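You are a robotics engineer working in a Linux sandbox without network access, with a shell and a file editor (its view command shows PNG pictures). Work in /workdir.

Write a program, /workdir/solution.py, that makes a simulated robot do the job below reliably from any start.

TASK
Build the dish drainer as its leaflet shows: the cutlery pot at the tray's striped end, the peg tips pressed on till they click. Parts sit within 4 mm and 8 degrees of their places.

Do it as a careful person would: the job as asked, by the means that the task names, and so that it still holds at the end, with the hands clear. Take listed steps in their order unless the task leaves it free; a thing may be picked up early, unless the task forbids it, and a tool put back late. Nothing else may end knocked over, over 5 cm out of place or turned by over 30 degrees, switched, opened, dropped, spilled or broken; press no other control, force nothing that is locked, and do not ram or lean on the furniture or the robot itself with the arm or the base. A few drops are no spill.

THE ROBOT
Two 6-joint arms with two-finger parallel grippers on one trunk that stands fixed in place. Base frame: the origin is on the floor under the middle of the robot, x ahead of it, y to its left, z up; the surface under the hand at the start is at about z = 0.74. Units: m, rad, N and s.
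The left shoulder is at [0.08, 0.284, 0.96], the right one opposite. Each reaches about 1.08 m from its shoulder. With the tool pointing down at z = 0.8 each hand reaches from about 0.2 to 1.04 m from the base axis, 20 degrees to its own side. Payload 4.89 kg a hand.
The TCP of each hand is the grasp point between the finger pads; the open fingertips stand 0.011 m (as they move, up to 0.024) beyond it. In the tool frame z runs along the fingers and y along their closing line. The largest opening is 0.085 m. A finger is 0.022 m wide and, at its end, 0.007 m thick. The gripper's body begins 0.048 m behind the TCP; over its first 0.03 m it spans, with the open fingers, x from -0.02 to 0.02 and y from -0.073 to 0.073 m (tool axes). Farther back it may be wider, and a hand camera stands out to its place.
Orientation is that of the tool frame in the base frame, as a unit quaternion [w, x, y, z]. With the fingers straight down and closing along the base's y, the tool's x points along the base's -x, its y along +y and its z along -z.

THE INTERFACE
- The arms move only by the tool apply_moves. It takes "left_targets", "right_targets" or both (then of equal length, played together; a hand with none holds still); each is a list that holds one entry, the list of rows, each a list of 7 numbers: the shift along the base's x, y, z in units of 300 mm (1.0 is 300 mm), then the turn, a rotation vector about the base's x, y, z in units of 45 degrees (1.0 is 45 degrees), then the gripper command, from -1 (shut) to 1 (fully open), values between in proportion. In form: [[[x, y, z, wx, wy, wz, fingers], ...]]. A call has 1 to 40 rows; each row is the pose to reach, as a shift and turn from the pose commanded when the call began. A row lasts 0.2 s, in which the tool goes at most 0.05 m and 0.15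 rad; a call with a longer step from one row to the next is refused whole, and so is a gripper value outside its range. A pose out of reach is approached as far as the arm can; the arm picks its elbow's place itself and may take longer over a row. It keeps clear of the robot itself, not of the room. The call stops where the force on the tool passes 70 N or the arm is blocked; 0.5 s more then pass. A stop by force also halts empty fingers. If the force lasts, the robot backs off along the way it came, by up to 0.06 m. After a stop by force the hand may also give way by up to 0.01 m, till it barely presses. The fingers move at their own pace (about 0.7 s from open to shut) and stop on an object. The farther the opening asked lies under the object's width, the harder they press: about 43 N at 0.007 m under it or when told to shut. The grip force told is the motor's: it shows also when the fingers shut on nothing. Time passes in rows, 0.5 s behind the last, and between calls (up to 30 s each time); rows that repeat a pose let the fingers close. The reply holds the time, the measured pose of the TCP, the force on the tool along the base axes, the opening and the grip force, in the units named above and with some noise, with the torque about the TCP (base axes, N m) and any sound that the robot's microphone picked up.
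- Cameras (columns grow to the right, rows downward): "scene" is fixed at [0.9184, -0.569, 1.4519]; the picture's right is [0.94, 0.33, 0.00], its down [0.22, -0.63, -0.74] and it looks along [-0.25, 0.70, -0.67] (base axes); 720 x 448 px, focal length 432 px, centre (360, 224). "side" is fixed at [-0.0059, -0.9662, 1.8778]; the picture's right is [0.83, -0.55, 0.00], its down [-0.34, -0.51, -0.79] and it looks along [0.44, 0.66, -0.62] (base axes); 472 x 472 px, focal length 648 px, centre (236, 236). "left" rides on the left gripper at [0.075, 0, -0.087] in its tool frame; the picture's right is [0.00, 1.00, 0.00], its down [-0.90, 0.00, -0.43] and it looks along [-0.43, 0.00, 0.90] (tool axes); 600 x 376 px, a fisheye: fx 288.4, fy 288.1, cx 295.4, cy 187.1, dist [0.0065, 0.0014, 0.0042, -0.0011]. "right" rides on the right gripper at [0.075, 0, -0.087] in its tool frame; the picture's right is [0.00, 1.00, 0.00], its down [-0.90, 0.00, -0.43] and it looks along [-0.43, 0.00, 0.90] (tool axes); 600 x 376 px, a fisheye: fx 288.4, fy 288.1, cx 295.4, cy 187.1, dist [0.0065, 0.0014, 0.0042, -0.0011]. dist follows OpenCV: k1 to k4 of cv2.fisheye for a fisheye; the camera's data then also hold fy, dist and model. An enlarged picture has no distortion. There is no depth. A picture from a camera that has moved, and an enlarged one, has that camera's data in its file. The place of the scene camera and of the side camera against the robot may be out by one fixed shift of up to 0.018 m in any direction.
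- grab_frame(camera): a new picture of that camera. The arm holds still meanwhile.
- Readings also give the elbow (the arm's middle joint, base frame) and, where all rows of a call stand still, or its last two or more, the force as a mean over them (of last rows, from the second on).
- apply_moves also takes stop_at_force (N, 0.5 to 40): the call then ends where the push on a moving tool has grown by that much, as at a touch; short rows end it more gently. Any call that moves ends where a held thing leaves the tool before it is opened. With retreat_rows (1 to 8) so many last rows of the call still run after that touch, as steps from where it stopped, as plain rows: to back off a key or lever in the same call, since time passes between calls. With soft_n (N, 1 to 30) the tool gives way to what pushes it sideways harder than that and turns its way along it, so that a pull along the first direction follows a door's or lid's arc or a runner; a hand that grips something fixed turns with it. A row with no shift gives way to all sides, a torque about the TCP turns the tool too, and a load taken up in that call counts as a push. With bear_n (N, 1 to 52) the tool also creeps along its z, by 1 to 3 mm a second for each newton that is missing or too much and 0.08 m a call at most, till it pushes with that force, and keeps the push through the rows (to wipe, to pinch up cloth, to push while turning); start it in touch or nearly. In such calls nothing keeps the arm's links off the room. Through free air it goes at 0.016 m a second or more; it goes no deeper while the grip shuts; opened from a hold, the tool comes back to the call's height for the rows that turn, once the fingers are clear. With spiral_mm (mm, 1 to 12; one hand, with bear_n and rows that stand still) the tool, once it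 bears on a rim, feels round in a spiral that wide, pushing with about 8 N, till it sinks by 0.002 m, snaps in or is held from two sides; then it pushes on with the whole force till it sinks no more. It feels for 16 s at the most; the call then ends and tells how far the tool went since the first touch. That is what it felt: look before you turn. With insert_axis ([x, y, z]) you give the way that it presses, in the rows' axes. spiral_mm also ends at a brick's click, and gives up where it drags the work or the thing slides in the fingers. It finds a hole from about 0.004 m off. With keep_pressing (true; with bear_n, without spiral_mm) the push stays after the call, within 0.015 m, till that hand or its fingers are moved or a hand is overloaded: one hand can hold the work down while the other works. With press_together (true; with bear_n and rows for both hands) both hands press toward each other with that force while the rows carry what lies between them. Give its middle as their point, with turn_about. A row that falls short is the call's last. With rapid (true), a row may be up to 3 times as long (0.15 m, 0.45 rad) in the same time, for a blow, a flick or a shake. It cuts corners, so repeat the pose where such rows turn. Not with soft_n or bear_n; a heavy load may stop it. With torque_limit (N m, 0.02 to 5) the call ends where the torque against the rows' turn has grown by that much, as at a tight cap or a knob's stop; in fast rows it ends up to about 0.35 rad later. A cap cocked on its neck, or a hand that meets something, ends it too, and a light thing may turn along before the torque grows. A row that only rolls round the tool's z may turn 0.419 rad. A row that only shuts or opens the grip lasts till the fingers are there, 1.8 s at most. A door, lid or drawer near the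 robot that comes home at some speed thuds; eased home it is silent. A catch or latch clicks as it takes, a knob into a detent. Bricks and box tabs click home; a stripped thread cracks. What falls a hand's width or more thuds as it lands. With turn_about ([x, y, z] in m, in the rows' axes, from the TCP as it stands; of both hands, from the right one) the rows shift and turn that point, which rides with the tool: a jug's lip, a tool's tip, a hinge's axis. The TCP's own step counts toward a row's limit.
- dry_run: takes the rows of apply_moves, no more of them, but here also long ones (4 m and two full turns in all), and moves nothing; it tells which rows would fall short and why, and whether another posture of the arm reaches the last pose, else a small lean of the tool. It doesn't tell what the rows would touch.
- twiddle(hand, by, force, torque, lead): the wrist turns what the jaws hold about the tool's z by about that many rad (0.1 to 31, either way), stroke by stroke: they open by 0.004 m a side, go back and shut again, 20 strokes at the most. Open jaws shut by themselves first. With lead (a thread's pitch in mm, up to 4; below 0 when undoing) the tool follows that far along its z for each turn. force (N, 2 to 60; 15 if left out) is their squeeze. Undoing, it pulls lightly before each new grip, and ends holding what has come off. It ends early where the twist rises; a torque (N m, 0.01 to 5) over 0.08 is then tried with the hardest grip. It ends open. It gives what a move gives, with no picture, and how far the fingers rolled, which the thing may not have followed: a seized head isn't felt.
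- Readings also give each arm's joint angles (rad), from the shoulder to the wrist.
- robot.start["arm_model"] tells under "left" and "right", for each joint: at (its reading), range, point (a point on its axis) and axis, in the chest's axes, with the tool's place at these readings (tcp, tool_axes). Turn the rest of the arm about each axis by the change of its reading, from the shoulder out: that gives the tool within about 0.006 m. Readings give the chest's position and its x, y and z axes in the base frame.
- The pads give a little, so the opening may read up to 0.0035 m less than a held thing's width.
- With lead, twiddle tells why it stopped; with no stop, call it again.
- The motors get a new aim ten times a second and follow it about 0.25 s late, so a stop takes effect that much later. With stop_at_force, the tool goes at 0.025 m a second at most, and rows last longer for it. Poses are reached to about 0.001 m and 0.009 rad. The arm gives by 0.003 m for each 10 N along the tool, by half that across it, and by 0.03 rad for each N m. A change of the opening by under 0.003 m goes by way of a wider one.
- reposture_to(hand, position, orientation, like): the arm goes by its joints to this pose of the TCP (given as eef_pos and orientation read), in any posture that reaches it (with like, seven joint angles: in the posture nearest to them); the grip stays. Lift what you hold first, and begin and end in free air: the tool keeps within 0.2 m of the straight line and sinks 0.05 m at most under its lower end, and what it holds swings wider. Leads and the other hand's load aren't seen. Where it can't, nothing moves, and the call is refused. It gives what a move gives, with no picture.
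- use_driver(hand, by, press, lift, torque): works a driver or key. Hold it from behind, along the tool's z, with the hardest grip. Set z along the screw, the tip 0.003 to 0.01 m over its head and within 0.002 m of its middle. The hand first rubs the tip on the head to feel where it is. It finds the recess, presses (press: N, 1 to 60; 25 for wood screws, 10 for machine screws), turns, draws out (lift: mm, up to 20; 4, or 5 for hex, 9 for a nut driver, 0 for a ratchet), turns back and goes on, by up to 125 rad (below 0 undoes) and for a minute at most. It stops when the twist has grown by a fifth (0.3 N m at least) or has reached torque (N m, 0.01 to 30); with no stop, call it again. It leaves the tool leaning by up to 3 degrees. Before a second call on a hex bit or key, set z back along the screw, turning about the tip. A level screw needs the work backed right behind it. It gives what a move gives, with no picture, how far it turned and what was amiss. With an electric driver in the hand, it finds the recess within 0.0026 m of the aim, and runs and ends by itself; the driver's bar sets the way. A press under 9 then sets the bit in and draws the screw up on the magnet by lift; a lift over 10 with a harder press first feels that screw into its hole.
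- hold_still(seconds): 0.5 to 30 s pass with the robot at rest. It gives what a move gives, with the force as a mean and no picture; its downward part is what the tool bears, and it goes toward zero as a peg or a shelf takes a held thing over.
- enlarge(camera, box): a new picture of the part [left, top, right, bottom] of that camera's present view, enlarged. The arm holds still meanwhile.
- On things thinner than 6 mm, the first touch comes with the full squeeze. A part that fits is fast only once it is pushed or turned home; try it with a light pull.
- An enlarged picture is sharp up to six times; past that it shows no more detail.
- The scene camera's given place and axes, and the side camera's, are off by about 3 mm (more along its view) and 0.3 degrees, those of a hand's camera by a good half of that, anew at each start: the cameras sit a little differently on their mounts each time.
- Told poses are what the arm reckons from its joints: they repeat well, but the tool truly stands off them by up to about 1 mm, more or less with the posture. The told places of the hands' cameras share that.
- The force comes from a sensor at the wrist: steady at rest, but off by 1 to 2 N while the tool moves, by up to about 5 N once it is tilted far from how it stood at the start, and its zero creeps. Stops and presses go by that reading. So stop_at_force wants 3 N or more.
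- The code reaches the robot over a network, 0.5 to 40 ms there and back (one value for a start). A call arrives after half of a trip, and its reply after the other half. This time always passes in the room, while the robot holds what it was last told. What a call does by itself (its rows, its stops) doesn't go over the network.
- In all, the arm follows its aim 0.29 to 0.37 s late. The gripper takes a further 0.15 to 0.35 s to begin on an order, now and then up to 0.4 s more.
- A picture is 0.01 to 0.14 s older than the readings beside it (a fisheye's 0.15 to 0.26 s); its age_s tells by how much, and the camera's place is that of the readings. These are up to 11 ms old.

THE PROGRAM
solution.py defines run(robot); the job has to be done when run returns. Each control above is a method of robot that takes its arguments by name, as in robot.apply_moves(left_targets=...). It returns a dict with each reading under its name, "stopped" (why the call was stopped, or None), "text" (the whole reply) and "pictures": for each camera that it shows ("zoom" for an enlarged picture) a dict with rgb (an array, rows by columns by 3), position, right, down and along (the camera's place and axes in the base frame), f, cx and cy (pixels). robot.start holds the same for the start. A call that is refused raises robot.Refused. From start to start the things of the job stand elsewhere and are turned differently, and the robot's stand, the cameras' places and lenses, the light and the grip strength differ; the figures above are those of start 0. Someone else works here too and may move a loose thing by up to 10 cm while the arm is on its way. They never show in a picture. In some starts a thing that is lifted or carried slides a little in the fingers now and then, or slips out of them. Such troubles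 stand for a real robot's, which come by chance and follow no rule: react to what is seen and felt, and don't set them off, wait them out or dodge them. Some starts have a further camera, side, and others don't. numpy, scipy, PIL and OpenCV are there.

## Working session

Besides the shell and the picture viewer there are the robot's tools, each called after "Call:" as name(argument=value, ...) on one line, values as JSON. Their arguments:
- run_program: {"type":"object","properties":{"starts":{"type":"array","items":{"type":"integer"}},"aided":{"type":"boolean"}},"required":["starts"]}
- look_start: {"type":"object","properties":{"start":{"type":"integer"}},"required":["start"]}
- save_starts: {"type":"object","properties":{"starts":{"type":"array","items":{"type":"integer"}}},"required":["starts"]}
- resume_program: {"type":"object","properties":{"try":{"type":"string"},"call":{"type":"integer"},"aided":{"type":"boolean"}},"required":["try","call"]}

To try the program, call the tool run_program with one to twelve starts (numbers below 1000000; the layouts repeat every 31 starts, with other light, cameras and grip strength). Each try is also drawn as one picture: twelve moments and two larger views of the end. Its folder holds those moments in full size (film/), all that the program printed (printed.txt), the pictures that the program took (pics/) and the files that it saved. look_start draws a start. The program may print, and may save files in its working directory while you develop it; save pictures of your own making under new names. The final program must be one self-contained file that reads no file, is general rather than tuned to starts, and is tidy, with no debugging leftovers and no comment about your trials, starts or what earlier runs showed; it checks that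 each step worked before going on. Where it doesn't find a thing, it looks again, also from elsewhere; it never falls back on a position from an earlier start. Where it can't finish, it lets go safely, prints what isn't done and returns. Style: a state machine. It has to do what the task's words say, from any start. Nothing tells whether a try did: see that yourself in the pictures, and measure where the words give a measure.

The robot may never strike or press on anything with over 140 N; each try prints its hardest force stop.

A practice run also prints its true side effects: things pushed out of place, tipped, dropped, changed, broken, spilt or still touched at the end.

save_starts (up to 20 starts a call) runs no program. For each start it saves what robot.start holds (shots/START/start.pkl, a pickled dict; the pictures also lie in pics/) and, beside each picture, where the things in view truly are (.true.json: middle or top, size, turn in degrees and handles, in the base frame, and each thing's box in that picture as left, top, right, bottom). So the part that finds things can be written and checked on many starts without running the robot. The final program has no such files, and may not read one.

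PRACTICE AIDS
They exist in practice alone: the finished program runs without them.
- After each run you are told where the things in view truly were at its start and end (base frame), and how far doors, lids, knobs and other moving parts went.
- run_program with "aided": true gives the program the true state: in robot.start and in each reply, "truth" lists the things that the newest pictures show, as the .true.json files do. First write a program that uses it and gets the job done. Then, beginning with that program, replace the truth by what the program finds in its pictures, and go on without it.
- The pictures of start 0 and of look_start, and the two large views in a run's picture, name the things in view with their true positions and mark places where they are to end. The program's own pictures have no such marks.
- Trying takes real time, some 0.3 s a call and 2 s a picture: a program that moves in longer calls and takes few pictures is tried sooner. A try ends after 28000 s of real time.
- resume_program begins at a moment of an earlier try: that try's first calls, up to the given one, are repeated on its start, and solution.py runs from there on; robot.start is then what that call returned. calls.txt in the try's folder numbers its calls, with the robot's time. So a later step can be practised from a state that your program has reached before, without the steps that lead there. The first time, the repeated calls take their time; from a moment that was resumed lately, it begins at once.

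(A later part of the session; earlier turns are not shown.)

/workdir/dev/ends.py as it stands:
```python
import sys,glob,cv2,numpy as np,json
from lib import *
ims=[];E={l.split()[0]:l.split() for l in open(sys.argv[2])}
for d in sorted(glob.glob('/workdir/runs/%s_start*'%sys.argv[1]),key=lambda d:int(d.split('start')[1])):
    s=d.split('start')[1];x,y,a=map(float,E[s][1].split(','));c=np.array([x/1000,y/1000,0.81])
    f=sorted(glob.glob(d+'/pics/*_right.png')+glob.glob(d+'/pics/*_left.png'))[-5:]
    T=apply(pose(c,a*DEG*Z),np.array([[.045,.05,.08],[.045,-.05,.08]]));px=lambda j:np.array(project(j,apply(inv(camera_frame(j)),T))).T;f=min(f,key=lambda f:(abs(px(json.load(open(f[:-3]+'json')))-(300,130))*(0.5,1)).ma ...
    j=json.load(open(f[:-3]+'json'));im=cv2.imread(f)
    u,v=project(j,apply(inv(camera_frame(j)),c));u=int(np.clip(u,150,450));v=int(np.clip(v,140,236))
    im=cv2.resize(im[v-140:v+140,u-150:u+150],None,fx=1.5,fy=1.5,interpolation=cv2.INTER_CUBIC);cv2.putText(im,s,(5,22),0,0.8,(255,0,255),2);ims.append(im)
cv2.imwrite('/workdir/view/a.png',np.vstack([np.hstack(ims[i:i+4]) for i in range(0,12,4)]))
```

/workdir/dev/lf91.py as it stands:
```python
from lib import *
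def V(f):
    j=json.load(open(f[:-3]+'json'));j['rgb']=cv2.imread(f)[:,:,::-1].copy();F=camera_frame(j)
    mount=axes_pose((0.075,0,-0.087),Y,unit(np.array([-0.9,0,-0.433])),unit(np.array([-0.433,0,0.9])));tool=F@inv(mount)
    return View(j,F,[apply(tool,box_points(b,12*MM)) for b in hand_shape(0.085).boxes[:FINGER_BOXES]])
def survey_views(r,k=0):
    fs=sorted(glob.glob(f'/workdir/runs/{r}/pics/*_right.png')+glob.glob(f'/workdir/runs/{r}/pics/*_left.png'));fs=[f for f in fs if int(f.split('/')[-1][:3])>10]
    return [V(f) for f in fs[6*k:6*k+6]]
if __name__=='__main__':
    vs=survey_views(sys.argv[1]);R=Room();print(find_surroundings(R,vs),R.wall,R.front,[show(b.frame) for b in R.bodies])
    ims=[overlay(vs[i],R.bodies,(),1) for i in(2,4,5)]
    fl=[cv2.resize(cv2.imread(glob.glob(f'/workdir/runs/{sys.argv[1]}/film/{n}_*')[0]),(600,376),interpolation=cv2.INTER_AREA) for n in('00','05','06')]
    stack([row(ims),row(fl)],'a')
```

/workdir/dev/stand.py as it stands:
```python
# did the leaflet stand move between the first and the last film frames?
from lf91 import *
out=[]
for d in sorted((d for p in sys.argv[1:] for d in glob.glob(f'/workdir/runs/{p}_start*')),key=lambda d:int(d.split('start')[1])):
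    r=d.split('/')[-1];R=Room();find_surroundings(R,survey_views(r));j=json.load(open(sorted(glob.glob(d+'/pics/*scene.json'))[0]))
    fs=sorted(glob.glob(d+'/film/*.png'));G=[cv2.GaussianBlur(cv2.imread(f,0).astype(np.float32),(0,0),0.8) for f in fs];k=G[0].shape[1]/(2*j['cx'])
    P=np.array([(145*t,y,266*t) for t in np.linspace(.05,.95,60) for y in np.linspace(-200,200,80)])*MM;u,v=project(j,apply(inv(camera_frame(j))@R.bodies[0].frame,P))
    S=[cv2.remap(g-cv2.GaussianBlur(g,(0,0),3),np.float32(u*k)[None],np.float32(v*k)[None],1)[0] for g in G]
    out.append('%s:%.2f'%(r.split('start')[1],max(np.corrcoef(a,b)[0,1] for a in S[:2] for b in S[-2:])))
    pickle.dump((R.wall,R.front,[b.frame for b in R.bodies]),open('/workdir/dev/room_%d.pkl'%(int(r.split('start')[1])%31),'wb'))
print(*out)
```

Call:
run_program(starts=[136,141,144,145,146,147,148,150,152,155,156,157])

```text
start 136: the program ran to its end; ended at 731 s after 411 calls; force stops 0; side effects: none; picture: runs/033_start136/film.png
truly, at the start (base frame, m): enamel drainer tray middle [0.79, 0.078, 0.747], turned -158.0 degrees; notched bearer middle [0.678, 0.389, 0.754], turned -85.0 degrees; drilled rail middle [0.849, 0.276, 0.753], turned 6.0 degrees; notched bearer middle [0.821, 0.46, 0.754], turned -90.0 degrees; drilled rail middle [0.833, 0.342, 0.753], turned 180.0 degrees; short peg middle [0.702, -0.158, 0.784], turned -90.0 degrees; short peg middle [0.702, -0.206, 0.784], turned -90.0 degrees; short peg middle [0.752, -0.158, 0.784], turned -90.0 degrees; short peg middle [0.752, -0.206, 0.784], turned -90.0 degrees; short peg middle [0.802, -0.158, 0.784], turned -90.0 degrees; short peg middle [0.802, -0.206, 0.784], turned -90.0 degrees; long peg middle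 [0.852, -0.158, 0.806], turned -90.0 degrees; long peg middle [0.852, -0.206, 0.806], turned -90.0 degrees; cutlery pot middle [0.802, -0.306, 0.782], turned 130.0 degrees; pot divider middle [0.907, -0.182, 0.793], turned -90.0 degrees; peg tip middle [0.535, -0.216, 0.749], turned -55.0 degrees
truly, at the end (base frame, m): enamel drainer tray middle [0.63, -0.001, 0.747], turned -158.0 degrees; notched bearer middle [0.728, 0.039, 0.758], turned -157.0 degrees; drilled rail middle [0.612, 0.044, 0.769], turned -157.0 degrees; notched bearer middle [0.534, -0.042, 0.758], turned -157.0 degrees; drilled rail middle [0.65, -0.048, 0.769], turned -157.0 degrees; short peg middle [0.639, 0.056, 0.806], turned -75.0 degrees; short peg middle [0.677, -0.037, 0.806], turned -76.0 degrees; short peg middle [0.681, 0.074, 0.806], turned -73.0 degrees; short peg middle [0.719, -0.02, 0.806], turned -75.0 degrees; short peg middle [0.723, 0.091, 0.806], turned -76.0 degrees; short peg middle [0.761, -0.002, 0.806], turned -51.0 degrees; long peg middle [0.57, 0.028, 0.828], turned -77.0 degrees; long peg middle [0.608, -0.065, 0.828], turned -76.0 degrees; cutlery pot middle [0.561, -0.03, 0.824], turned -158.0 degrees; pot divider middle [0.546, -0.036, 0.837], turned -158.0 degrees; peg tip middle [0.57, 0.028, 0.889], turned -41.0 degrees
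Setback in carry: the rail has slipped out of the fingers.
The drainer is built.

start 141: the program ran to its end; ended at 661 s after 386 calls; force stops 0; side effects: none; picture: runs/033_start141/film.png
truly, at the start (base frame, m): enamel drainer tray middle [0.881, 0.032, 0.747], turned -143.0 degrees; notched bearer middle [0.749, 0.439, 0.754], turned 106.0 degrees; drilled rail middle [0.871, 0.238, 0.753], turned 0.0 degrees; notched bearer middle [0.762, 0.521, 0.754], turned 84.0 degrees; drilled rail middle [0.797, 0.328, 0.753], turned 173.0 degrees; short peg middle [0.752, -0.158, 0.784], turned -90.0 degrees; short peg middle [0.752, -0.206, 0.784], turned -90.0 degrees; short peg middle [0.802, -0.158, 0.784], turned -90.0 degrees; short peg middle [0.802, -0.206, 0.784], turned -90.0 degrees; short peg middle [0.852, -0.158, 0.784], turned -90.0 degrees; short peg middle [0.852, -0.206, 0.784], turned -90.0 degrees; long peg middle [0.902, -0.158, 0.806], turned -90.0 degrees; long peg middle [0.902, -0.206, 0.806], turned -90.0 degrees; cutlery pot middle [0.93, -0.319, 0.782], turned 1.0 degrees; pot divider middle [0.957, -0.182, 0.793], turned -90.0 degrees; peg tip middle [0.621, -0.104, 0.749], turned -58.0 degrees
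truly, at the end (base frame, m): enamel drainer tray middle [0.741, 0.031, 0.747], turned -143.0 degrees; notched bearer middle [0.826, 0.093, 0.758], turned -143.0 degrees; drilled rail middle [0.773, -0.01, 0.769], turned -143.0 degrees; notched bearer middle [0.658, -0.033, 0.758], turned 37.0 degrees; drilled rail middle [0.712, 0.069, 0.769], turned -143.0 degrees; short peg middle [0.736, 0.087, 0.806], turned -75.0 degrees; short peg middle [0.797, 0.008, 0.806], turned -75.0 degrees; short peg middle [0.772, 0.114, 0.806], turned -75.0 degrees; short peg middle [0.833, 0.035, 0.806], turned -75.0 degrees; short peg middle [0.808, 0.141, 0.806], turned -75.0 degrees; short peg middle [0.869, 0.061, 0.806], turned -61.0 degrees; long peg middle [0.676, 0.043, 0.828], turned -75.0 degrees; long peg middle [0.736, -0.037, 0.828], turned -76.0 degrees; cutlery pot middle [0.682, -0.015, 0.824], turned -142.0 degrees; pot divider middle [0.669, -0.025, 0.837], turned -142.0 degrees; peg tip middle [0.676, 0.043, 0.889], turned -58.0 degrees
The drainer is built.

start 144: the program ran to its end; ended at 630 s after 385 calls; force stops 0; side effects: none; picture: runs/033_start144/film.png
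truly, at the start (base frame, m): enamel drainer tray middle [0.681, 0.032, 0.747], turned -169.0 degrees; notched bearer middle [0.499, 0.536, 0.754], turned -76.0 degrees; drilled rail middle [0.504, 0.274, 0.753], turned 3.0 degrees; notched bearer middle [0.695, 0.42, 0.754], turned -101.0 degrees; drilled rail middle [0.563, 0.199, 0.753], turned -177.0 degrees; short peg middle [0.552, -0.158, 0.784], turned -90.0 degrees; short peg middle [0.552, -0.206, 0.784], turned -90.0 degrees; short peg middle [0.602, -0.158, 0.784], turned -90.0 degrees; short peg middle [0.602, -0.206, 0.784], turned -90.0 degrees; short peg middle [0.652, -0.158, 0.784], turned -90.0 degrees; short peg middle [0.652, -0.206, 0.784], turned -90.0 degrees; long peg middle [0.702, -0.158, 0.806], turned -90.0 degrees; long peg middle [0.702, -0.206, 0.806], turned -90.0 degrees; cutlery pot middle [0.759, -0.302, 0.782], turned 60.0 degrees; pot divider middle [0.757, -0.182, 0.793], turned -90.0 degrees; peg tip middle [0.478, -0.252, 0.749], turned -2.0 degrees
truly, at the end (base frame, m): enamel drainer tray middle [0.621, 0.011, 0.747], turned -169.0 degrees; notched bearer middle [0.724, 0.03, 0.758], turned -169.0 degrees; drilled rail middle [0.631, -0.038, 0.769], turned -169.0 degrees; notched bearer middle [0.518, -0.009, 0.758], turned -169.0 degrees; drilled rail middle [0.611, 0.06, 0.769], turned -169.0 degrees; short peg middle [0.641, 0.066, 0.806], turned -75.0 degrees; short peg middle [0.661, -0.032, 0.806], turned -90.0 degrees; short peg middle [0.685, 0.073, 0.806], turned -74.0 degrees; short peg middle [0.705, -0.024, 0.806], turned -90.0 degrees; short peg middle [0.729, 0.082, 0.806], turned -75.0 degrees; short peg middle [0.748, -0.015, 0.806], turned -75.0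 degrees; long peg middle [0.567, 0.052, 0.828], turned -75.0 degrees; long peg middle [0.587, -0.046, 0.828], turned -71.0 degrees; cutlery pot middle [0.547, -0.004, 0.824], turned -169.0 degrees; pot divider middle [0.531, -0.007, 0.837], turned -169.0 degrees; peg tip middle [0.567, 0.052, 0.889], turned 28.0 degrees
The drainer is built.

start 145: the program ran to its end; ended at 676 s after 396 calls; force stops 0; side effects: none; picture: runs/033_start145/film.png
truly, at the start (base frame, m): enamel drainer tray middle [0.793, 0.065, 0.747], turned -82.0 degrees; notched bearer middle [0.865, 0.375, 0.754], turned 74.0 degrees; drilled rail middle [0.78, 0.273, 0.753], turned -1.0 degrees; notched bearer middle [0.555, 0.354, 0.754], turned -2.0 degrees; drilled rail middle [0.574, 0.091, 0.753], turned -87.0 degrees; short peg middle [0.652, -0.158, 0.784], turned -90.0 degrees; short peg middle [0.652, -0.206, 0.784], turned -90.0 degrees; short peg middle [0.702, -0.158, 0.784], turned -90.0 degrees; short peg middle [0.702, -0.206, 0.784], turned -90.0 degrees; short peg middle [0.752, -0.158, 0.784], turned -90.0 degrees; short peg middle [0.752, -0.206, 0.784], turned -90.0 degrees; long peg middle [0.802, -0.158, 0.806], turned -90.0 degrees; long peg middle [0.802, -0.206, 0.806], turned -90.0 degrees; cutlery pot middle [0.977, -0.349, 0.782], turned -97.0 degrees; pot divider middle [0.857, -0.182, 0.793], turned -90.0 degrees; peg tip middle [0.726, -0.337, 0.749], turned -81.0 degrees
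truly, at the end (base frame, m): enamel drainer tray middle [0.619, 0.045, 0.747], turned -80.0 degrees; notched bearer middle [0.638, -0.058, 0.758], turned 100.0 degrees; drilled rail middle [0.67, 0.054, 0.769], turned -81.0 degrees; notched bearer middle [0.604, 0.149, 0.758], turned -80.0 degrees; drilled rail middle [0.571, 0.037, 0.769], turned -81.0 degrees; short peg middle [0.567, 0.067, 0.806], turned -60.0 degrees; short peg middle [0.665, 0.083, 0.806], turned -60.0 degrees; short peg middle [0.559, 0.111, 0.806], turned -75.0 degrees; short peg middle [0.658, 0.128, 0.806], turned -60.0 degrees; short peg middle [0.552, 0.155, 0.806], turned -60.0 degrees; short peg middle [0.651, 0.172, 0.806], turned -60.0 degrees; long peg middle [0.578, -0.008, 0.828], turned -75.0 degrees; long peg middle [0.677, 0.009, 0.828], turned -61.0 degrees; cutlery pot middle [0.632, -0.029, 0.824], turned -80.0 degrees; pot divider middle [0.635, -0.045, 0.837], turned -80.0 degrees; peg tip middle [0.677, 0.009, 0.889], turned -51.0 degrees
The drainer is built.

start 146: the program ran to its end; ended at 657 s after 384 calls; force stops 0; side effects: none; picture: runs/033_start146/film.png
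truly, at the start (base frame, m): enamel drainer tray middle [0.811, 0.052, 0.747], turned -88.0 degrees; notched bearer middle [0.902, 0.314, 0.754], turned 96.0 degrees; drilled rail middle [0.767, 0.243, 0.753], turned 2.0 degrees; notched bearer middle [0.798, 0.481, 0.754], turned -92.0 degrees; drilled rail middle [0.623, 0.319, 0.753], turned 179.0 degrees; short peg middle [0.652, -0.158, 0.784], turned -90.0 degrees; short peg middle [0.652, -0.206, 0.784], turned -90.0 degrees; short peg middle [0.702, -0.158, 0.784], turned -90.0 degrees; short peg middle [0.702, -0.206, 0.784], turned -90.0 degrees; short peg middle [0.752, -0.158, 0.784], turned -90.0 degrees; short peg middle [0.752, -0.206, 0.784], turned -90.0 degrees; long peg middle [0.802, -0.158, 0.806], turned -90.0 degrees; long peg middle [0.802, -0.206, 0.806], turned -90.0 degrees; cutlery pot middle [0.821, -0.302, 0.782], turned -100.0 degrees; pot divider middle [0.857, -0.182, 0.793], turned -90.0 degrees; peg tip middle [0.623, -0.292, 0.749], turned 174.0 degrees
truly, at the end (base frame, m): enamel drainer tray middle [0.612, 0.042, 0.747], turned -87.0 degrees; notched bearer middle [0.608, 0.147, 0.758], turned 93.0 degrees; drilled rail middle [0.663, 0.045, 0.769], turned -87.0 degrees; notched bearer middle [0.619, -0.062, 0.758], turned 93.0 degrees; drilled rail middle [0.563, 0.04, 0.769], turned -87.0 degrees; short peg middle [0.562, 0.07, 0.806], turned -60.0 degrees; short peg middle [0.661, 0.075, 0.806], turned -60.0 degrees; short peg middle [0.559, 0.115, 0.806], turned -75.0 degrees; short peg middle [0.659, 0.12, 0.806], turned -60.0 degrees; short peg middle [0.557, 0.159, 0.806], turned -60.0 degrees; short peg middle [0.657, 0.166, 0.806], turned -61.0 degrees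; long peg middle [0.565, -0.005, 0.828], turned -75.0 degrees; long peg middle [0.665, 0.001, 0.828], turned -60.0 degrees; cutlery pot middle [0.616, -0.033, 0.824], turned -87.0 degrees; pot divider middle [0.617, -0.049, 0.837], turned -87.0 degrees; peg tip middle [0.565, -0.005, 0.889], turned -156.0 degrees
The drainer is built.

start 147: the program ran to its end; ended at 672 s after 387 calls; force stops 0; side effects: none; picture: runs/033_start147/film.png
truly, at the start (base frame, m): enamel drainer tray middle [0.69, 0.077, 0.747], turned -93.0 degrees; notched bearer middle [0.593, 0.517, 0.754], turned -95.0 degrees; drilled rail middle [0.626, 0.276, 0.753], turned -178.0 degrees; notched bearer middle [0.672, 0.426, 0.754], turned -75.0 degrees; drilled rail middle [0.75, 0.342, 0.753], turned -178.0 degrees; short peg middle [0.552, -0.158, 0.784], turned -90.0 degrees; short peg middle [0.552, -0.206, 0.784], turned -90.0 degrees; short peg middle [0.602, -0.158, 0.784], turned -90.0 degrees; short peg middle [0.602, -0.206, 0.784], turned -90.0 degrees; short peg middle [0.652, -0.158, 0.784], turned -90.0 degrees; short peg middle [0.652, -0.206, 0.784], turned -90.0 degrees; long peg middle [0.702, -0.158, 0.806], turned -90.0 degrees; long peg middle [0.702, -0.206, 0.806], turned -90.0 degrees; cutlery pot middle [0.867, -0.294, 0.782], turned -99.0 degrees; pot divider middle [0.757, -0.182, 0.793], turned -90.0 degrees; peg tip middle [0.656, -0.301, 0.749], turned -85.0 degrees
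truly, at the end (base frame, m): enamel drainer tray middle [0.612, 0.048, 0.747], turned -93.0 degrees; notched bearer middle [0.609, -0.057, 0.758], turned 87.0 degrees; drilled rail middle [0.563, 0.05, 0.769], turned -92.0 degrees; notched bearer middle [0.616, 0.153, 0.758], turned -93.0 degrees; drilled rail middle [0.663, 0.046, 0.769], turned -92.0 degrees; short peg middle [0.564, 0.081, 0.806], turned -60.0 degrees; short peg middle [0.663, 0.075, 0.806], turned -60.0 degrees; short peg middle [0.566, 0.126, 0.806], turned -75.0 degrees; short peg middle [0.665, 0.121, 0.806], turned -76.0 degrees; short peg middle [0.567, 0.171, 0.806], turned -60.0 degrees; short peg middle [0.667, 0.166, 0.806], turned -75.0 degrees; long peg middle [0.561, 0.006, 0.828], turned -76.0 degrees; long peg middle [0.661, 0.001, 0.828], turned -59.0 degrees; cutlery pot middle [0.61, -0.026, 0.824], turned -93.0 degrees; pot divider middle [0.61, -0.043, 0.837], turned -93.0 degrees; peg tip middle [0.661, 0.001, 0.889], turned -54.0 degrees
The drainer is built.

start 148: the program ran to its end; ended at 730 s after 411 calls; force stops 0; side effects: none; picture: runs/033_start148/film.png
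truly, at the start (base frame, m): enamel drainer tray middle [0.658, 0.111, 0.747], turned -169.0 degrees; notched bearer middle [0.787, 0.461, 0.754], turned -93.0 degrees; drilled rail middle [0.677, 0.299, 0.753], turned -2.0 degrees; notched bearer middle [0.728, 0.555, 0.754], turned -90.0 degrees; drilled rail middle [0.779, 0.375, 0.753], turned -5.0 degrees; short peg middle [0.602, -0.108, 0.784], turned -90.0 degrees; short peg middle [0.602, -0.156, 0.784], turned -90.0 degrees; short peg middle [0.652, -0.108, 0.784], turned -90.0 degrees; short peg middle [0.652, -0.156, 0.784], turned -90.0 degrees; short peg middle [0.702, -0.108, 0.784], turned -90.0 degrees; short peg middle [0.702, -0.156, 0.784], turned -90.0 degrees; long peg middle [0.752, -0.108, 0.806], turned -90.0 degrees; long peg middle [0.752, -0.156, 0.806], turned -90.0 degrees; cutlery pot middle [0.748, -0.263, 0.782], turned -107.0 degrees; pot divider middle [0.807, -0.132, 0.793], turned -90.0 degrees; peg tip middle [0.537, -0.186, 0.749], turned -120.0 degrees
truly, at the end (base frame, m): enamel drainer tray middle [0.597, 0.041, 0.747], turned -168.0 degrees; notched bearer middle [0.701, 0.062, 0.758], turned -168.0 degrees; drilled rail middle [0.588, 0.09, 0.769], turned -169.0 degrees; notched bearer middle [0.495, 0.021, 0.758], turned -169.0 degrees; drilled rail middle [0.607, -0.008, 0.769], turned -169.0 degrees; short peg middle [0.618, 0.096, 0.806], turned -75.0 degrees; short peg middle [0.636, -0.001, 0.806], turned -73.0 degrees; short peg middle [0.662, 0.105, 0.806], turned -76.0 degrees; short peg middle [0.681, 0.007, 0.806], turned -75.0 degrees; short peg middle [0.706, 0.114, 0.806], turned -73.0 degrees; short peg middle [0.725, 0.016, 0.806], turned -75.0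 degrees; long peg middle [0.544, 0.081, 0.828], turned -73.0 degrees; long peg middle [0.563, -0.016, 0.828], turned -75.0 degrees; cutlery pot middle [0.525, 0.027, 0.824], turned -169.0 degrees; pot divider middle [0.509, 0.024, 0.837], turned 11.0 degrees; peg tip middle [0.563, -0.016, 0.889], turned -104.0 degrees
Setback in grasp: the divider has slipped out of the fingers.
The drainer is built.

start 150: the program ran to its end; ended at 651 s after 385 calls; force stops 0; side effects: none; picture: runs/033_start150/film.png
truly, at the start (base frame, m): enamel drainer tray middle [0.843, 0.039, 0.747], turned -98.0 degrees; notched bearer middle [0.69, 0.527, 0.754], turned -65.0 degrees; drilled rail middle [0.78, 0.24, 0.753], turned 4.0 degrees; notched bearer middle [0.73, 0.408, 0.754], turned -80.0 degrees; drilled rail middle [0.671, 0.333, 0.753], turned -8.0 degrees; short peg middle [0.702, -0.158, 0.784], turned -90.0 degrees; short peg middle [0.702, -0.206, 0.784], turned -90.0 degrees; short peg middle [0.752, -0.158, 0.784], turned -90.0 degrees; short peg middle [0.752, -0.206, 0.784], turned -90.0 degrees; short peg middle [0.802, -0.158, 0.784], turned -90.0 degrees; short peg middle [0.802, -0.206, 0.784], turned -90.0 degrees; long peg middle [0.852, -0.158, 0.806], turned -90.0 degrees; long peg middle [0.852, -0.206, 0.806], turned -90.0 degrees; cutlery pot middle [0.968, -0.316, 0.782], turned -125.0 degrees; pot divider middle [0.907, -0.182, 0.793], turned -90.0 degrees; peg tip middle [0.589, -0.209, 0.749], turned 138.0 degrees
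truly, at the end (base frame, m): enamel drainer tray middle [0.604, 0.039, 0.747], turned -97.0 degrees; notched bearer middle [0.594, -0.065, 0.758], turned -97.0 degrees; drilled rail middle [0.655, 0.033, 0.769], turned -96.0 degrees; notched bearer middle [0.617, 0.144, 0.758], turned -97.0 degrees; drilled rail middle [0.556, 0.045, 0.769], turned -97.0 degrees; short peg middle [0.559, 0.074, 0.806], turned -75.0 degrees; short peg middle [0.658, 0.063, 0.806], turned -60.0 degrees; short peg middle [0.564, 0.12, 0.806], turned -73.0 degrees; short peg middle [0.664, 0.108, 0.806], turned -60.0 degrees; short peg middle [0.57, 0.164, 0.806], turned -60.0 degrees; short peg middle [0.669, 0.152, 0.806], turned -60.0 degrees; long peg middle [0.55, 0.0, 0.828], turned -74.0 degrees; long peg middle [0.65, -0.011, 0.828], turned -60.0 degrees; cutlery pot middle [0.596, -0.036, 0.824], turned -96.0 degrees; pot divider middle [0.594, -0.052, 0.837], turned -96.0 degrees; peg tip middle [0.55, 0.0, 0.889], turned 152.0 degrees
The drainer is built.

start 152: the program ran to its end; ended at 667 s after 391 calls; force stops 0; side effects: none; picture: runs/033_start152/film.png
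truly, at the start (base frame, m): enamel drainer tray middle [0.607, 0.145, 0.747], turned 175.0 degrees; notched bearer middle [0.677, 0.451, 0.754], turned -70.0 degrees; drilled rail middle [0.582, 0.313, 0.753], turned -2.0 degrees; notched bearer middle [0.692, 0.567, 0.754], turned -74.0 degrees; drilled rail middle [0.616, 0.37, 0.753], turned 2.0 degrees; short peg middle [0.502, -0.108, 0.784], turned -90.0 degrees; short peg middle [0.502, -0.156, 0.784], turned -90.0 degrees; short peg middle [0.552, -0.108, 0.784], turned -90.0 degrees; short peg middle [0.552, -0.156, 0.784], turned -90.0 degrees; short peg middle [0.602, -0.108, 0.784], turned -90.0 degrees; short peg middle [0.602, -0.156, 0.784], turned -90.0 degrees; long peg middle [0.652, -0.108, 0.806], turned -90.0 degrees; long peg middle [0.652, -0.156, 0.806], turned -90.0 degrees; cutlery pot middle [0.818, -0.259, 0.782], turned 151.0 degrees; pot divider middle [0.707, -0.132, 0.793], turned -90.0 degrees; peg tip middle [0.442, -0.169, 0.749], turned 4.0 degrees
truly, at the end (base frame, m): enamel drainer tray middle [0.567, 0.096, 0.747], turned 175.0 degrees; notched bearer middle [0.672, 0.088, 0.758], turned 175.0 degrees; drilled rail middle [0.571, 0.146, 0.769], turned 176.0 degrees; notched bearer middle [0.463, 0.104, 0.758], turned -5.0 degrees; drilled rail middle [0.563, 0.046, 0.769], turned 176.0 degrees; short peg middle [0.601, 0.144, 0.806], turned -75.0 degrees; short peg middle [0.593, 0.044, 0.806], turned -75.0 degrees; short peg middle [0.646, 0.141, 0.806], turned -75.0 degrees; short peg middle [0.638, 0.04, 0.806], turned -75.0 degrees; short peg middle [0.691, 0.137, 0.806], turned -75.0 degrees; short peg middle [0.683, 0.037, 0.806], turned -75.0 degrees; long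 peg middle [0.526, 0.149, 0.828], turned -60.0 degrees; long peg middle [0.519, 0.05, 0.828], turned -75.0 degrees; cutlery pot middle [0.492, 0.102, 0.824], turned 176.0 degrees; pot divider middle [0.476, 0.103, 0.837], turned 176.0 degrees; peg tip middle [0.526, 0.149, 0.889], turned 65.0 degrees
The drainer is built.

start 155: the program ran to its end; ended at 762 s after 424 calls; force stops 0; side effects: none; picture: runs/033_start155/film.png
truly, at the start (base frame, m): enamel drainer tray middle [0.792, 0.153, 0.747], turned 160.0 degrees; notched bearer middle [0.704, 0.518, 0.754], turned -90.0 degrees; drilled rail middle [0.764, 0.352, 0.753], turned 10.0 degrees; notched bearer middle [0.778, 0.622, 0.754], turned -106.0 degrees; drilled rail middle [0.782, 0.437, 0.753], turned 1.0 degrees; short peg middle [0.702, -0.058, 0.784], turned -90.0 degrees; short peg middle [0.702, -0.106, 0.784], turned -90.0 degrees; short peg middle [0.752, -0.058, 0.784], turned -90.0 degrees; short peg middle [0.752, -0.106, 0.784], turned -90.0 degrees; short peg middle [0.802, -0.058, 0.784], turned -90.0 degrees; short peg middle [0.802, -0.106, 0.784], turned -90.0 degrees; long peg middle [0.852, -0.058, 0.806], turned -90.0 degrees; long peg middle [0.852, -0.106, 0.806], turned -90.0 degrees; cutlery pot middle [0.831, -0.222, 0.782], turned -88.0 degrees; pot divider middle [0.907, -0.082, 0.793], turned -90.0 degrees; peg tip middle [0.657, -0.155, 0.749], turned -156.0 degrees
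truly, at the end (base frame, m): enamel drainer tray middle [0.573, 0.132, 0.747], turned 161.0 degrees; notched bearer middle [0.672, 0.096, 0.758], turned -19.0 degrees; drilled rail middle [0.557, 0.083, 0.769], turned 161.0 degrees; notched bearer middle [0.474, 0.166, 0.758], turned 161.0 degrees; drilled rail middle [0.59, 0.178, 0.769], turned 161.0 degrees; short peg middle [0.619, 0.168, 0.806], turned -75.0 degrees; short peg middle [0.585, 0.074, 0.806], turned -75.0 degrees; short peg middle [0.661, 0.152, 0.806], turned -72.0 degrees; short peg middle [0.628, 0.058, 0.806], turned -75.0 degrees; short peg middle [0.703, 0.138, 0.806], turned -75.0 degrees; short peg middle [0.67, 0.044, 0.806], turned -75.0 degrees; long peg middle [0.548, 0.193, 0.828], turned -57.0 degrees; long peg middle [0.514, 0.099, 0.828], turned -60.0 degrees; cutlery pot middle [0.503, 0.157, 0.824], turned 160.0 degrees; pot divider middle [0.488, 0.163, 0.837], turned 160.0 degrees; peg tip middle [0.548, 0.193, 0.889], turned -125.0 degrees
Setback in approach: the rail is not where it should be.
The drainer is built.

start 156: the program ran to its end; ended at 689 s after 396 calls; force stops 0; side effects: none; picture: runs/033_start156/film.png
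truly, at the start (base frame, m): enamel drainer tray middle [0.551, 0.164, 0.747], turned 6.0 degrees; notched bearer middle [0.591, 0.47, 0.754], turned 73.0 degrees; drilled rail middle [0.623, 0.309, 0.753], turned -1.0 degrees; notched bearer middle [0.65, 0.572, 0.754], turned 67.0 degrees; drilled rail middle [0.727, 0.378, 0.753], turned -10.0 degrees; short peg middle [0.502, -0.108, 0.784], turned -90.0 degrees; short peg middle [0.502, -0.156, 0.784], turned -90.0 degrees; short peg middle [0.552, -0.108, 0.784], turned -90.0 degrees; short peg middle [0.552, -0.156, 0.784], turned -90.0 degrees; short peg middle [0.602, -0.108, 0.784], turned -90.0 degrees; short peg middle [0.602, -0.156, 0.784], turned -90.0 degrees; long peg middle [0.652, -0.108, 0.806], turned -90.0 degrees; long peg middle [0.652, -0.156, 0.806], turned -90.0 degrees; cutlery pot middle [0.816, -0.211, 0.782], turned -91.0 degrees; pot divider middle [0.707, -0.132, 0.793], turned -90.0 degrees; peg tip middle [0.638, -0.236, 0.749], turned 94.0 degrees
truly, at the end (base frame, m): enamel drainer tray middle [0.551, 0.164, 0.747], turned 6.0 degrees; notched bearer middle [0.447, 0.152, 0.758], turned 6.0 degrees; drilled rail middle [0.556, 0.114, 0.769], turned 6.0 degrees; notched bearer middle [0.655, 0.175, 0.758], turned 6.0 degrees; drilled rail middle [0.546, 0.213, 0.769], turned 6.0 degrees; short peg middle [0.526, 0.11, 0.806], turned -59.0 degrees; short peg middle [0.516, 0.209, 0.806], turned -60.0 degrees; short peg middle [0.482, 0.105, 0.806], turned -59.0 degrees; short peg middle [0.471, 0.204, 0.806], turned -57.0 degrees; short peg middle [0.437, 0.1, 0.806], turned -59.0 degrees; short peg middle [0.426, 0.199, 0.806], turned -60.0 degrees; long peg middle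 [0.601, 0.118, 0.828], turned -74.0 degrees; long peg middle [0.59, 0.218, 0.828], turned -59.0 degrees; cutlery pot middle [0.627, 0.171, 0.824], turned 6.0 degrees; pot divider middle [0.643, 0.173, 0.837], turned -174.0 degrees; peg tip middle [0.59, 0.218, 0.889], turned 139.0 degrees
Setback in approach: the rail is not where it should be.
The drainer is built.

start 157: the program ran to its end; ended at 690 s after 418 calls; force stops 0; side effects: none; picture: runs/033_start157/film.png
truly, at the start (base frame, m): enamel drainer tray middle [0.791, 0.058, 0.747], turned -92.0 degrees; notched bearer middle [0.536, 0.103, 0.754], turned 152.0 degrees; drilled rail middle [0.753, 0.271, 0.753], turned 9.0 degrees; notched bearer middle [0.671, 0.491, 0.754], turned -118.0 degrees; drilled rail middle [0.714, 0.381, 0.753], turned -5.0 degrees; short peg middle [0.652, -0.158, 0.784], turned -90.0 degrees; short peg middle [0.652, -0.206, 0.784], turned -90.0 degrees; short peg middle [0.702, -0.158, 0.784], turned -90.0 degrees; short peg middle [0.702, -0.206, 0.784], turned -90.0 degrees; short peg middle [0.752, -0.158, 0.784], turned -90.0 degrees; short peg middle [0.752, -0.206, 0.784], turned -90.0 degrees; long peg middle [0.802, -0.158, 0.806], turned -90.0 degrees; long peg middle [0.802, -0.206, 0.806], turned -90.0 degrees; cutlery pot middle [0.777, -0.321, 0.782], turned -19.0 degrees; pot divider middle [0.857, -0.182, 0.793], turned -90.0 degrees; peg tip middle [0.586, -0.165, 0.749], turned -43.0 degrees
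truly, at the end (base frame, m): enamel drainer tray middle [0.614, 0.048, 0.747], turned -90.0 degrees; notched bearer middle [0.615, 0.152, 0.758], turned 90.0 degrees; drilled rail middle [0.564, 0.047, 0.769], turned -90.0 degrees; notched bearer middle [0.613, -0.058, 0.758], turned 90.0 degrees; drilled rail middle [0.664, 0.047, 0.769], turned -90.0 degrees; short peg middle [0.564, 0.077, 0.806], turned -60.0 degrees; short peg middle [0.664, 0.077, 0.806], turned -60.0 degrees; short peg middle [0.564, 0.122, 0.806], turned -76.0 degrees; short peg middle [0.664, 0.122, 0.806], turned -60.0 degrees; short peg middle [0.564, 0.168, 0.806], turned -60.0 degrees; short peg middle [0.664, 0.167, 0.806], turned -60.0 degrees; long peg middle [0.564, 0.002, 0.828], turned -74.0 degrees; long peg middle [0.663, 0.002, 0.828], turned -59.0 degrees; cutlery pot middle [0.613, -0.029, 0.824], turned -90.0 degrees; pot divider middle [0.614, -0.045, 0.837], turned -90.0 degrees; peg tip middle [0.564, 0.002, 0.889], turned -28.0 degrees
Setback in check: the bearer sits askew.
The drainer is built.
```

```bash
cd /workdir/dev && cat > end033.txt <<'EOF'
136 630,-1,-158 B 728,39,-157 534,-42,-157 R 612,44,-157 650,-48,-157 S 639,56 677,-37 681,74 719,-20 723,91 761,-2 L 570,28 608,-65 P 561,-30,-158 D 546,-36,-158 T 570,28
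141 741,31,-143 B 826,93,-143 658,-33,37 R 773,-10,-143 712,69,-143 S 736,87 797,8 772,114 833,35 808,141 869,61 L 676,43 736,-37 P 682,-15,-142 D 669,-25,-142 T 676,43
144 621,11,-169 B 724,30,-169 518,-9,-169 R 631,-38,-169 611,60,-169 S 641,66 661,-32 685,73 705,-24 729,82 748,-15 L 567,52 587,-46 P 547,-4,-169 D 531,-7,-169 T 567,52
145 619,45,-80 B 638,-58,100 604,149,-80 R 670,54,-81 571,37,-81 S 567,67 665,83 559,111 658,128 552,155 651,172 L 578,-8 677,9 P 632,-29,-80 D 635,-45,-80 T 677,9
146 612,42,-87 B 608,147,93 619,-62,93 R 663,45,-87 563,40,-87 S 562,70 661,75 559,115 659,120 557,159 657,166 L 565,-5 665,1 P 616,-33,-87 D 617,-49,-87 T 565,-5
147 612,48,-93 B 609,-57,87 616,153,-93 R 563,50,-92 663,46,-92 S 564,81 663,75 566,126 665,121 567,171 667,166 L 561,6 661,1 P 610,-26,-93 D 610,-43,-93 T 661,1
148 597,41,-168 B 701,62,-168 495,21,-169 R 588,90,-169 607,-8,-169 S 618,96 636,-1 662,105 681,7 706,114 725,16 L 544,81 563,-16 P 525,27,-169 D 509,24,11 T 563,-16
150 604,39,-97 B 594,-65,-97 617,144,-97 R 655,33,-96 556,45,-97 S 559,74 658,63 564,120 664,108 570,164 669,152 L 550,0 650,-11 P 596,-36,-96 D 594,-52,-96 T 550,0
152 567,96,175 B 672,88,175 463,104,-5 R 571,146,176 563,46,176 S 601,144 593,44 646,141 638,40 691,137 683,37 L 526,149 519,50 P 492,102,176 D 476,103,176 T 526,149
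155 573,132,161 B 672,96,-19 474,166,161 R 557,83,161 590,178,161 S 619,168 585,74 661,152 628,58 703,138 670,44 L 548,193 514,99 P 503,157,160 D 488,163,160 T 548,193
156 551,164,6 B 447,152,6 655,175,6 R 556,114,6 546,213,6 S 526,110 516,209 482,105 471,204 437,100 426,199 L 601,118 590,218 P 627,171,6 D 643,173,-174 T 590,218
157 614,48,-90 B 615,152,90 613,-58,90 R 564,47,-90 664,47,-90 S 564,77 664,77 564,122 664,122 564,168 664,167 L 564,2 663,2 P 613,-29,-90 D 614,-45,-90 T 564,2
EOF
export OMP_NUM_THREADS=1; cat endcheck.py; python endcheck.py end033.txt; python stand.py 033; python ends.py 033 end033.txt; cmp /workdir/solution.py bak/final_033.py && echo same
```

```text
import numpy as np,sys
N={'B':[(105,0),(-105,0)],'R':[(0,50),(0,-50)],'S':[(x,y) for x in(-30,-75,-120) for y in(50,-50)],'L':[(45,50),(45,-50)],'P':[(75.5,0)],'D':[(92,0)],'T':[(45,50),(45,-50)]}
for l in open(sys.argv[1]):
    w=l.split();tx,ty,ta=map(float,w[1].split(','));a=np.radians(ta);R=np.array([[np.cos(a),np.sin(a)],[-np.sin(a),np.cos(a)]]);e=[];t=[]
    for x in w[2:]:
        if x in N:k=x;continue
        v=list(map(float,x.split(',')));p=R@(np.array(v[:2])-(tx,ty));e.append((min(np.linalg.norm(p-n) for n in N[k]),k))
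        if len(v)>2:m=180 if k in'BD' else 360;t.append(abs((v[2]-ta+m/2)%m-m/2))
    print(w[0],'worst %.1f mm (%s)'%max(e),'turn %.0f deg'%max(t),len(e))
136 worst 2.1 mm (B) turn 1 deg 15
141 worst 3.1 mm (S) turn 1 deg 15
144 worst 1.4 mm (S) turn 0 deg 15
145 worst 3.6 mm (S) turn 1 deg 15
146 worst 2.1 mm (S) turn 0 deg 15
147 worst 2.9 mm (D) turn 1 deg 15
148 worst 2.9 mm (D) turn 1 deg 15
150 worst 2.8 mm (B) turn 1 deg 15
152 worst 1.7 mm (S) turn 1 deg 15
155 worst 3.0 mm (S) turn 1 deg 15
156 worst 2.2 mm (S) turn 0 deg 15
157 worst 1.8 mm (P) turn 0 deg 15
136:1.00 141:1.00 144:0.95 145:1.00 146:1.00 147:1.00 148:1.00 150:1.00 152:1.00 155:1.00 156:1.00 157:1.00
same
```

View /workdir/view/a.png

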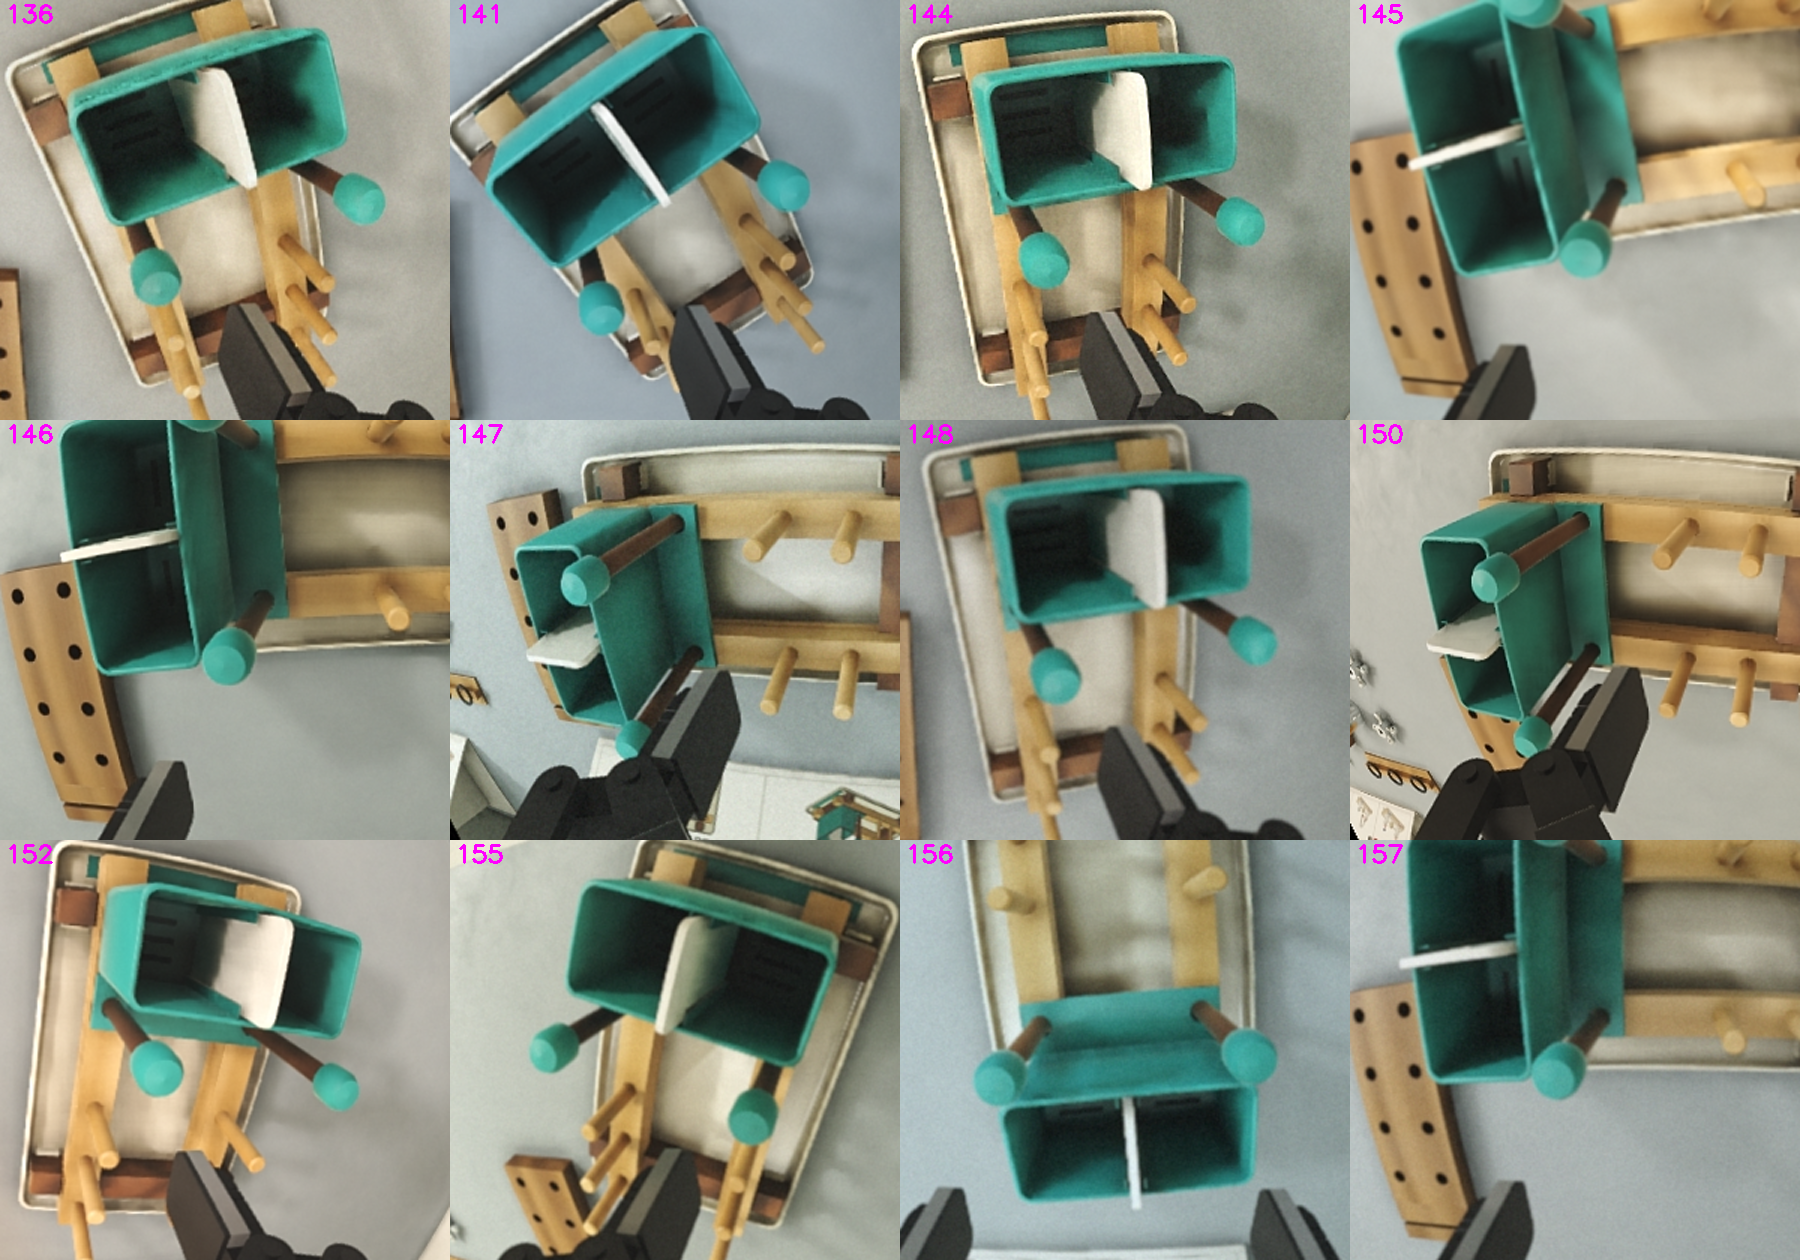

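```bash
cd /workdir/dev && cat ends.py | head -50; cat stand.py | head -50; ls /workdir; ls -d /workdir/*/033_* 2>/dev/null
```

```text
import sys,glob,cv2,numpy as np,json
from lib import *
ims=[];E={l.split()[0]:l.split() for l in open(sys.argv[2])}
for d in sorted(glob.glob('/workdir/runs/%s_start*'%sys.argv[1]),key=lambda d:int(d.split('start')[1])):
    s=d.split('start')[1];x,y,a=map(float,E[s][1].split(','));c=np.array([x/1000,y/1000,0.81])
    f=sorted(glob.glob(d+'/pics/*_right.png')+glob.glob(d+'/pics/*_left.png'))[-5:]
    T=apply(pose(c,a*DEG*Z),np.array([[.045,.05,.08],[.045,-.05,.08]]));px=lambda j:np.array(project(j,apply(inv(camera_frame(j)),T))).T;f=min(f,key=lambda f:(abs(px(json.load(open(f[:-3]+'json')))-(300,130))*(0.5,1)).max());c=T.mean(0)-0.04*Z
    j=json.load(open(f[:-3]+'json'));im=cv2.imread(f)
    u,v=project(j,apply(inv(camera_frame(j)),c));u=int(np.clip(u,150,450));v=int(np.clip(v,140,236))
    im=cv2.resize(im[v-140:v+140,u-150:u+150],None,fx=1.5,fy=1.5,interpolation=cv2.INTER_CUBIC);cv2.putText(im,s,(5,22),0,0.8,(255,0,255),2);ims.append(im)
cv2.imwrite('/workdir/view/a.png',np.vstack([np.hstack(ims[i:i+4]) for i in range(0,12,4)]))
# did the leaflet stand move between the first and the last film frames?
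from lf91 import *
out=[]
for d in sorted((d for p in sys.argv[1:] for d in glob.glob(f'/workdir/runs/{p}_start*')),key=lambda d:int(d.split('start')[1])):
    r=d.split('/')[-1];R=Room();find_surroundings(R,survey_views(r));j=json.load(open(sorted(glob.glob(d+'/pics/*scene.json'))[0]))
    fs=sorted(glob.glob(d+'/film/*.png'));G=[cv2.GaussianBlur(cv2.imread(f,0).astype(np.float32),(0,0),0.8) for f in fs];k=G[0].shape[1]/(2*j['cx'])
    P=np.array([(145*t,y,266*t) for t in np.linspace(.05,.95,60) for y in np.linspace(-200,200,80)])*MM;u,v=project(j,apply(inv(camera_frame(j))@R.bodies[0].frame,P))
    S=[cv2.remap(g-cv2.GaussianBlur(g,(0,0),3),np.float32(u*k)[None],np.float32(v*k)[None],1)[0] for g in G]
    out.append('%s:%.2f'%(r.split('start')[1],max(np.corrcoef(a,b)[0,1] for a in S[:2] for b in S[-2:])))
    pickle.dump((R.wall,R.front,[b.frame for b in R.bodies]),open('/workdir/dev/room_%d.pkl'%(int(r.split('start')[1])%31),'wb'))
print(*out)
build.sh
dev
log.txt
pics
runs
shots
solution.py
src
start0
view
/workdir/runs/033_start136
/workdir/runs/033_start141
/workdir/runs/033_start144
/workdir/runs/033_start145
/workdir/runs/033_start146
/workdir/runs/033_start147
/workdir/runs/033_start148
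/workdir/runs/033_start150
/workdir/runs/033_start152
/workdir/runs/033_start155
/workdir/runs/033_start156
/workdir/runs/033_start157
```

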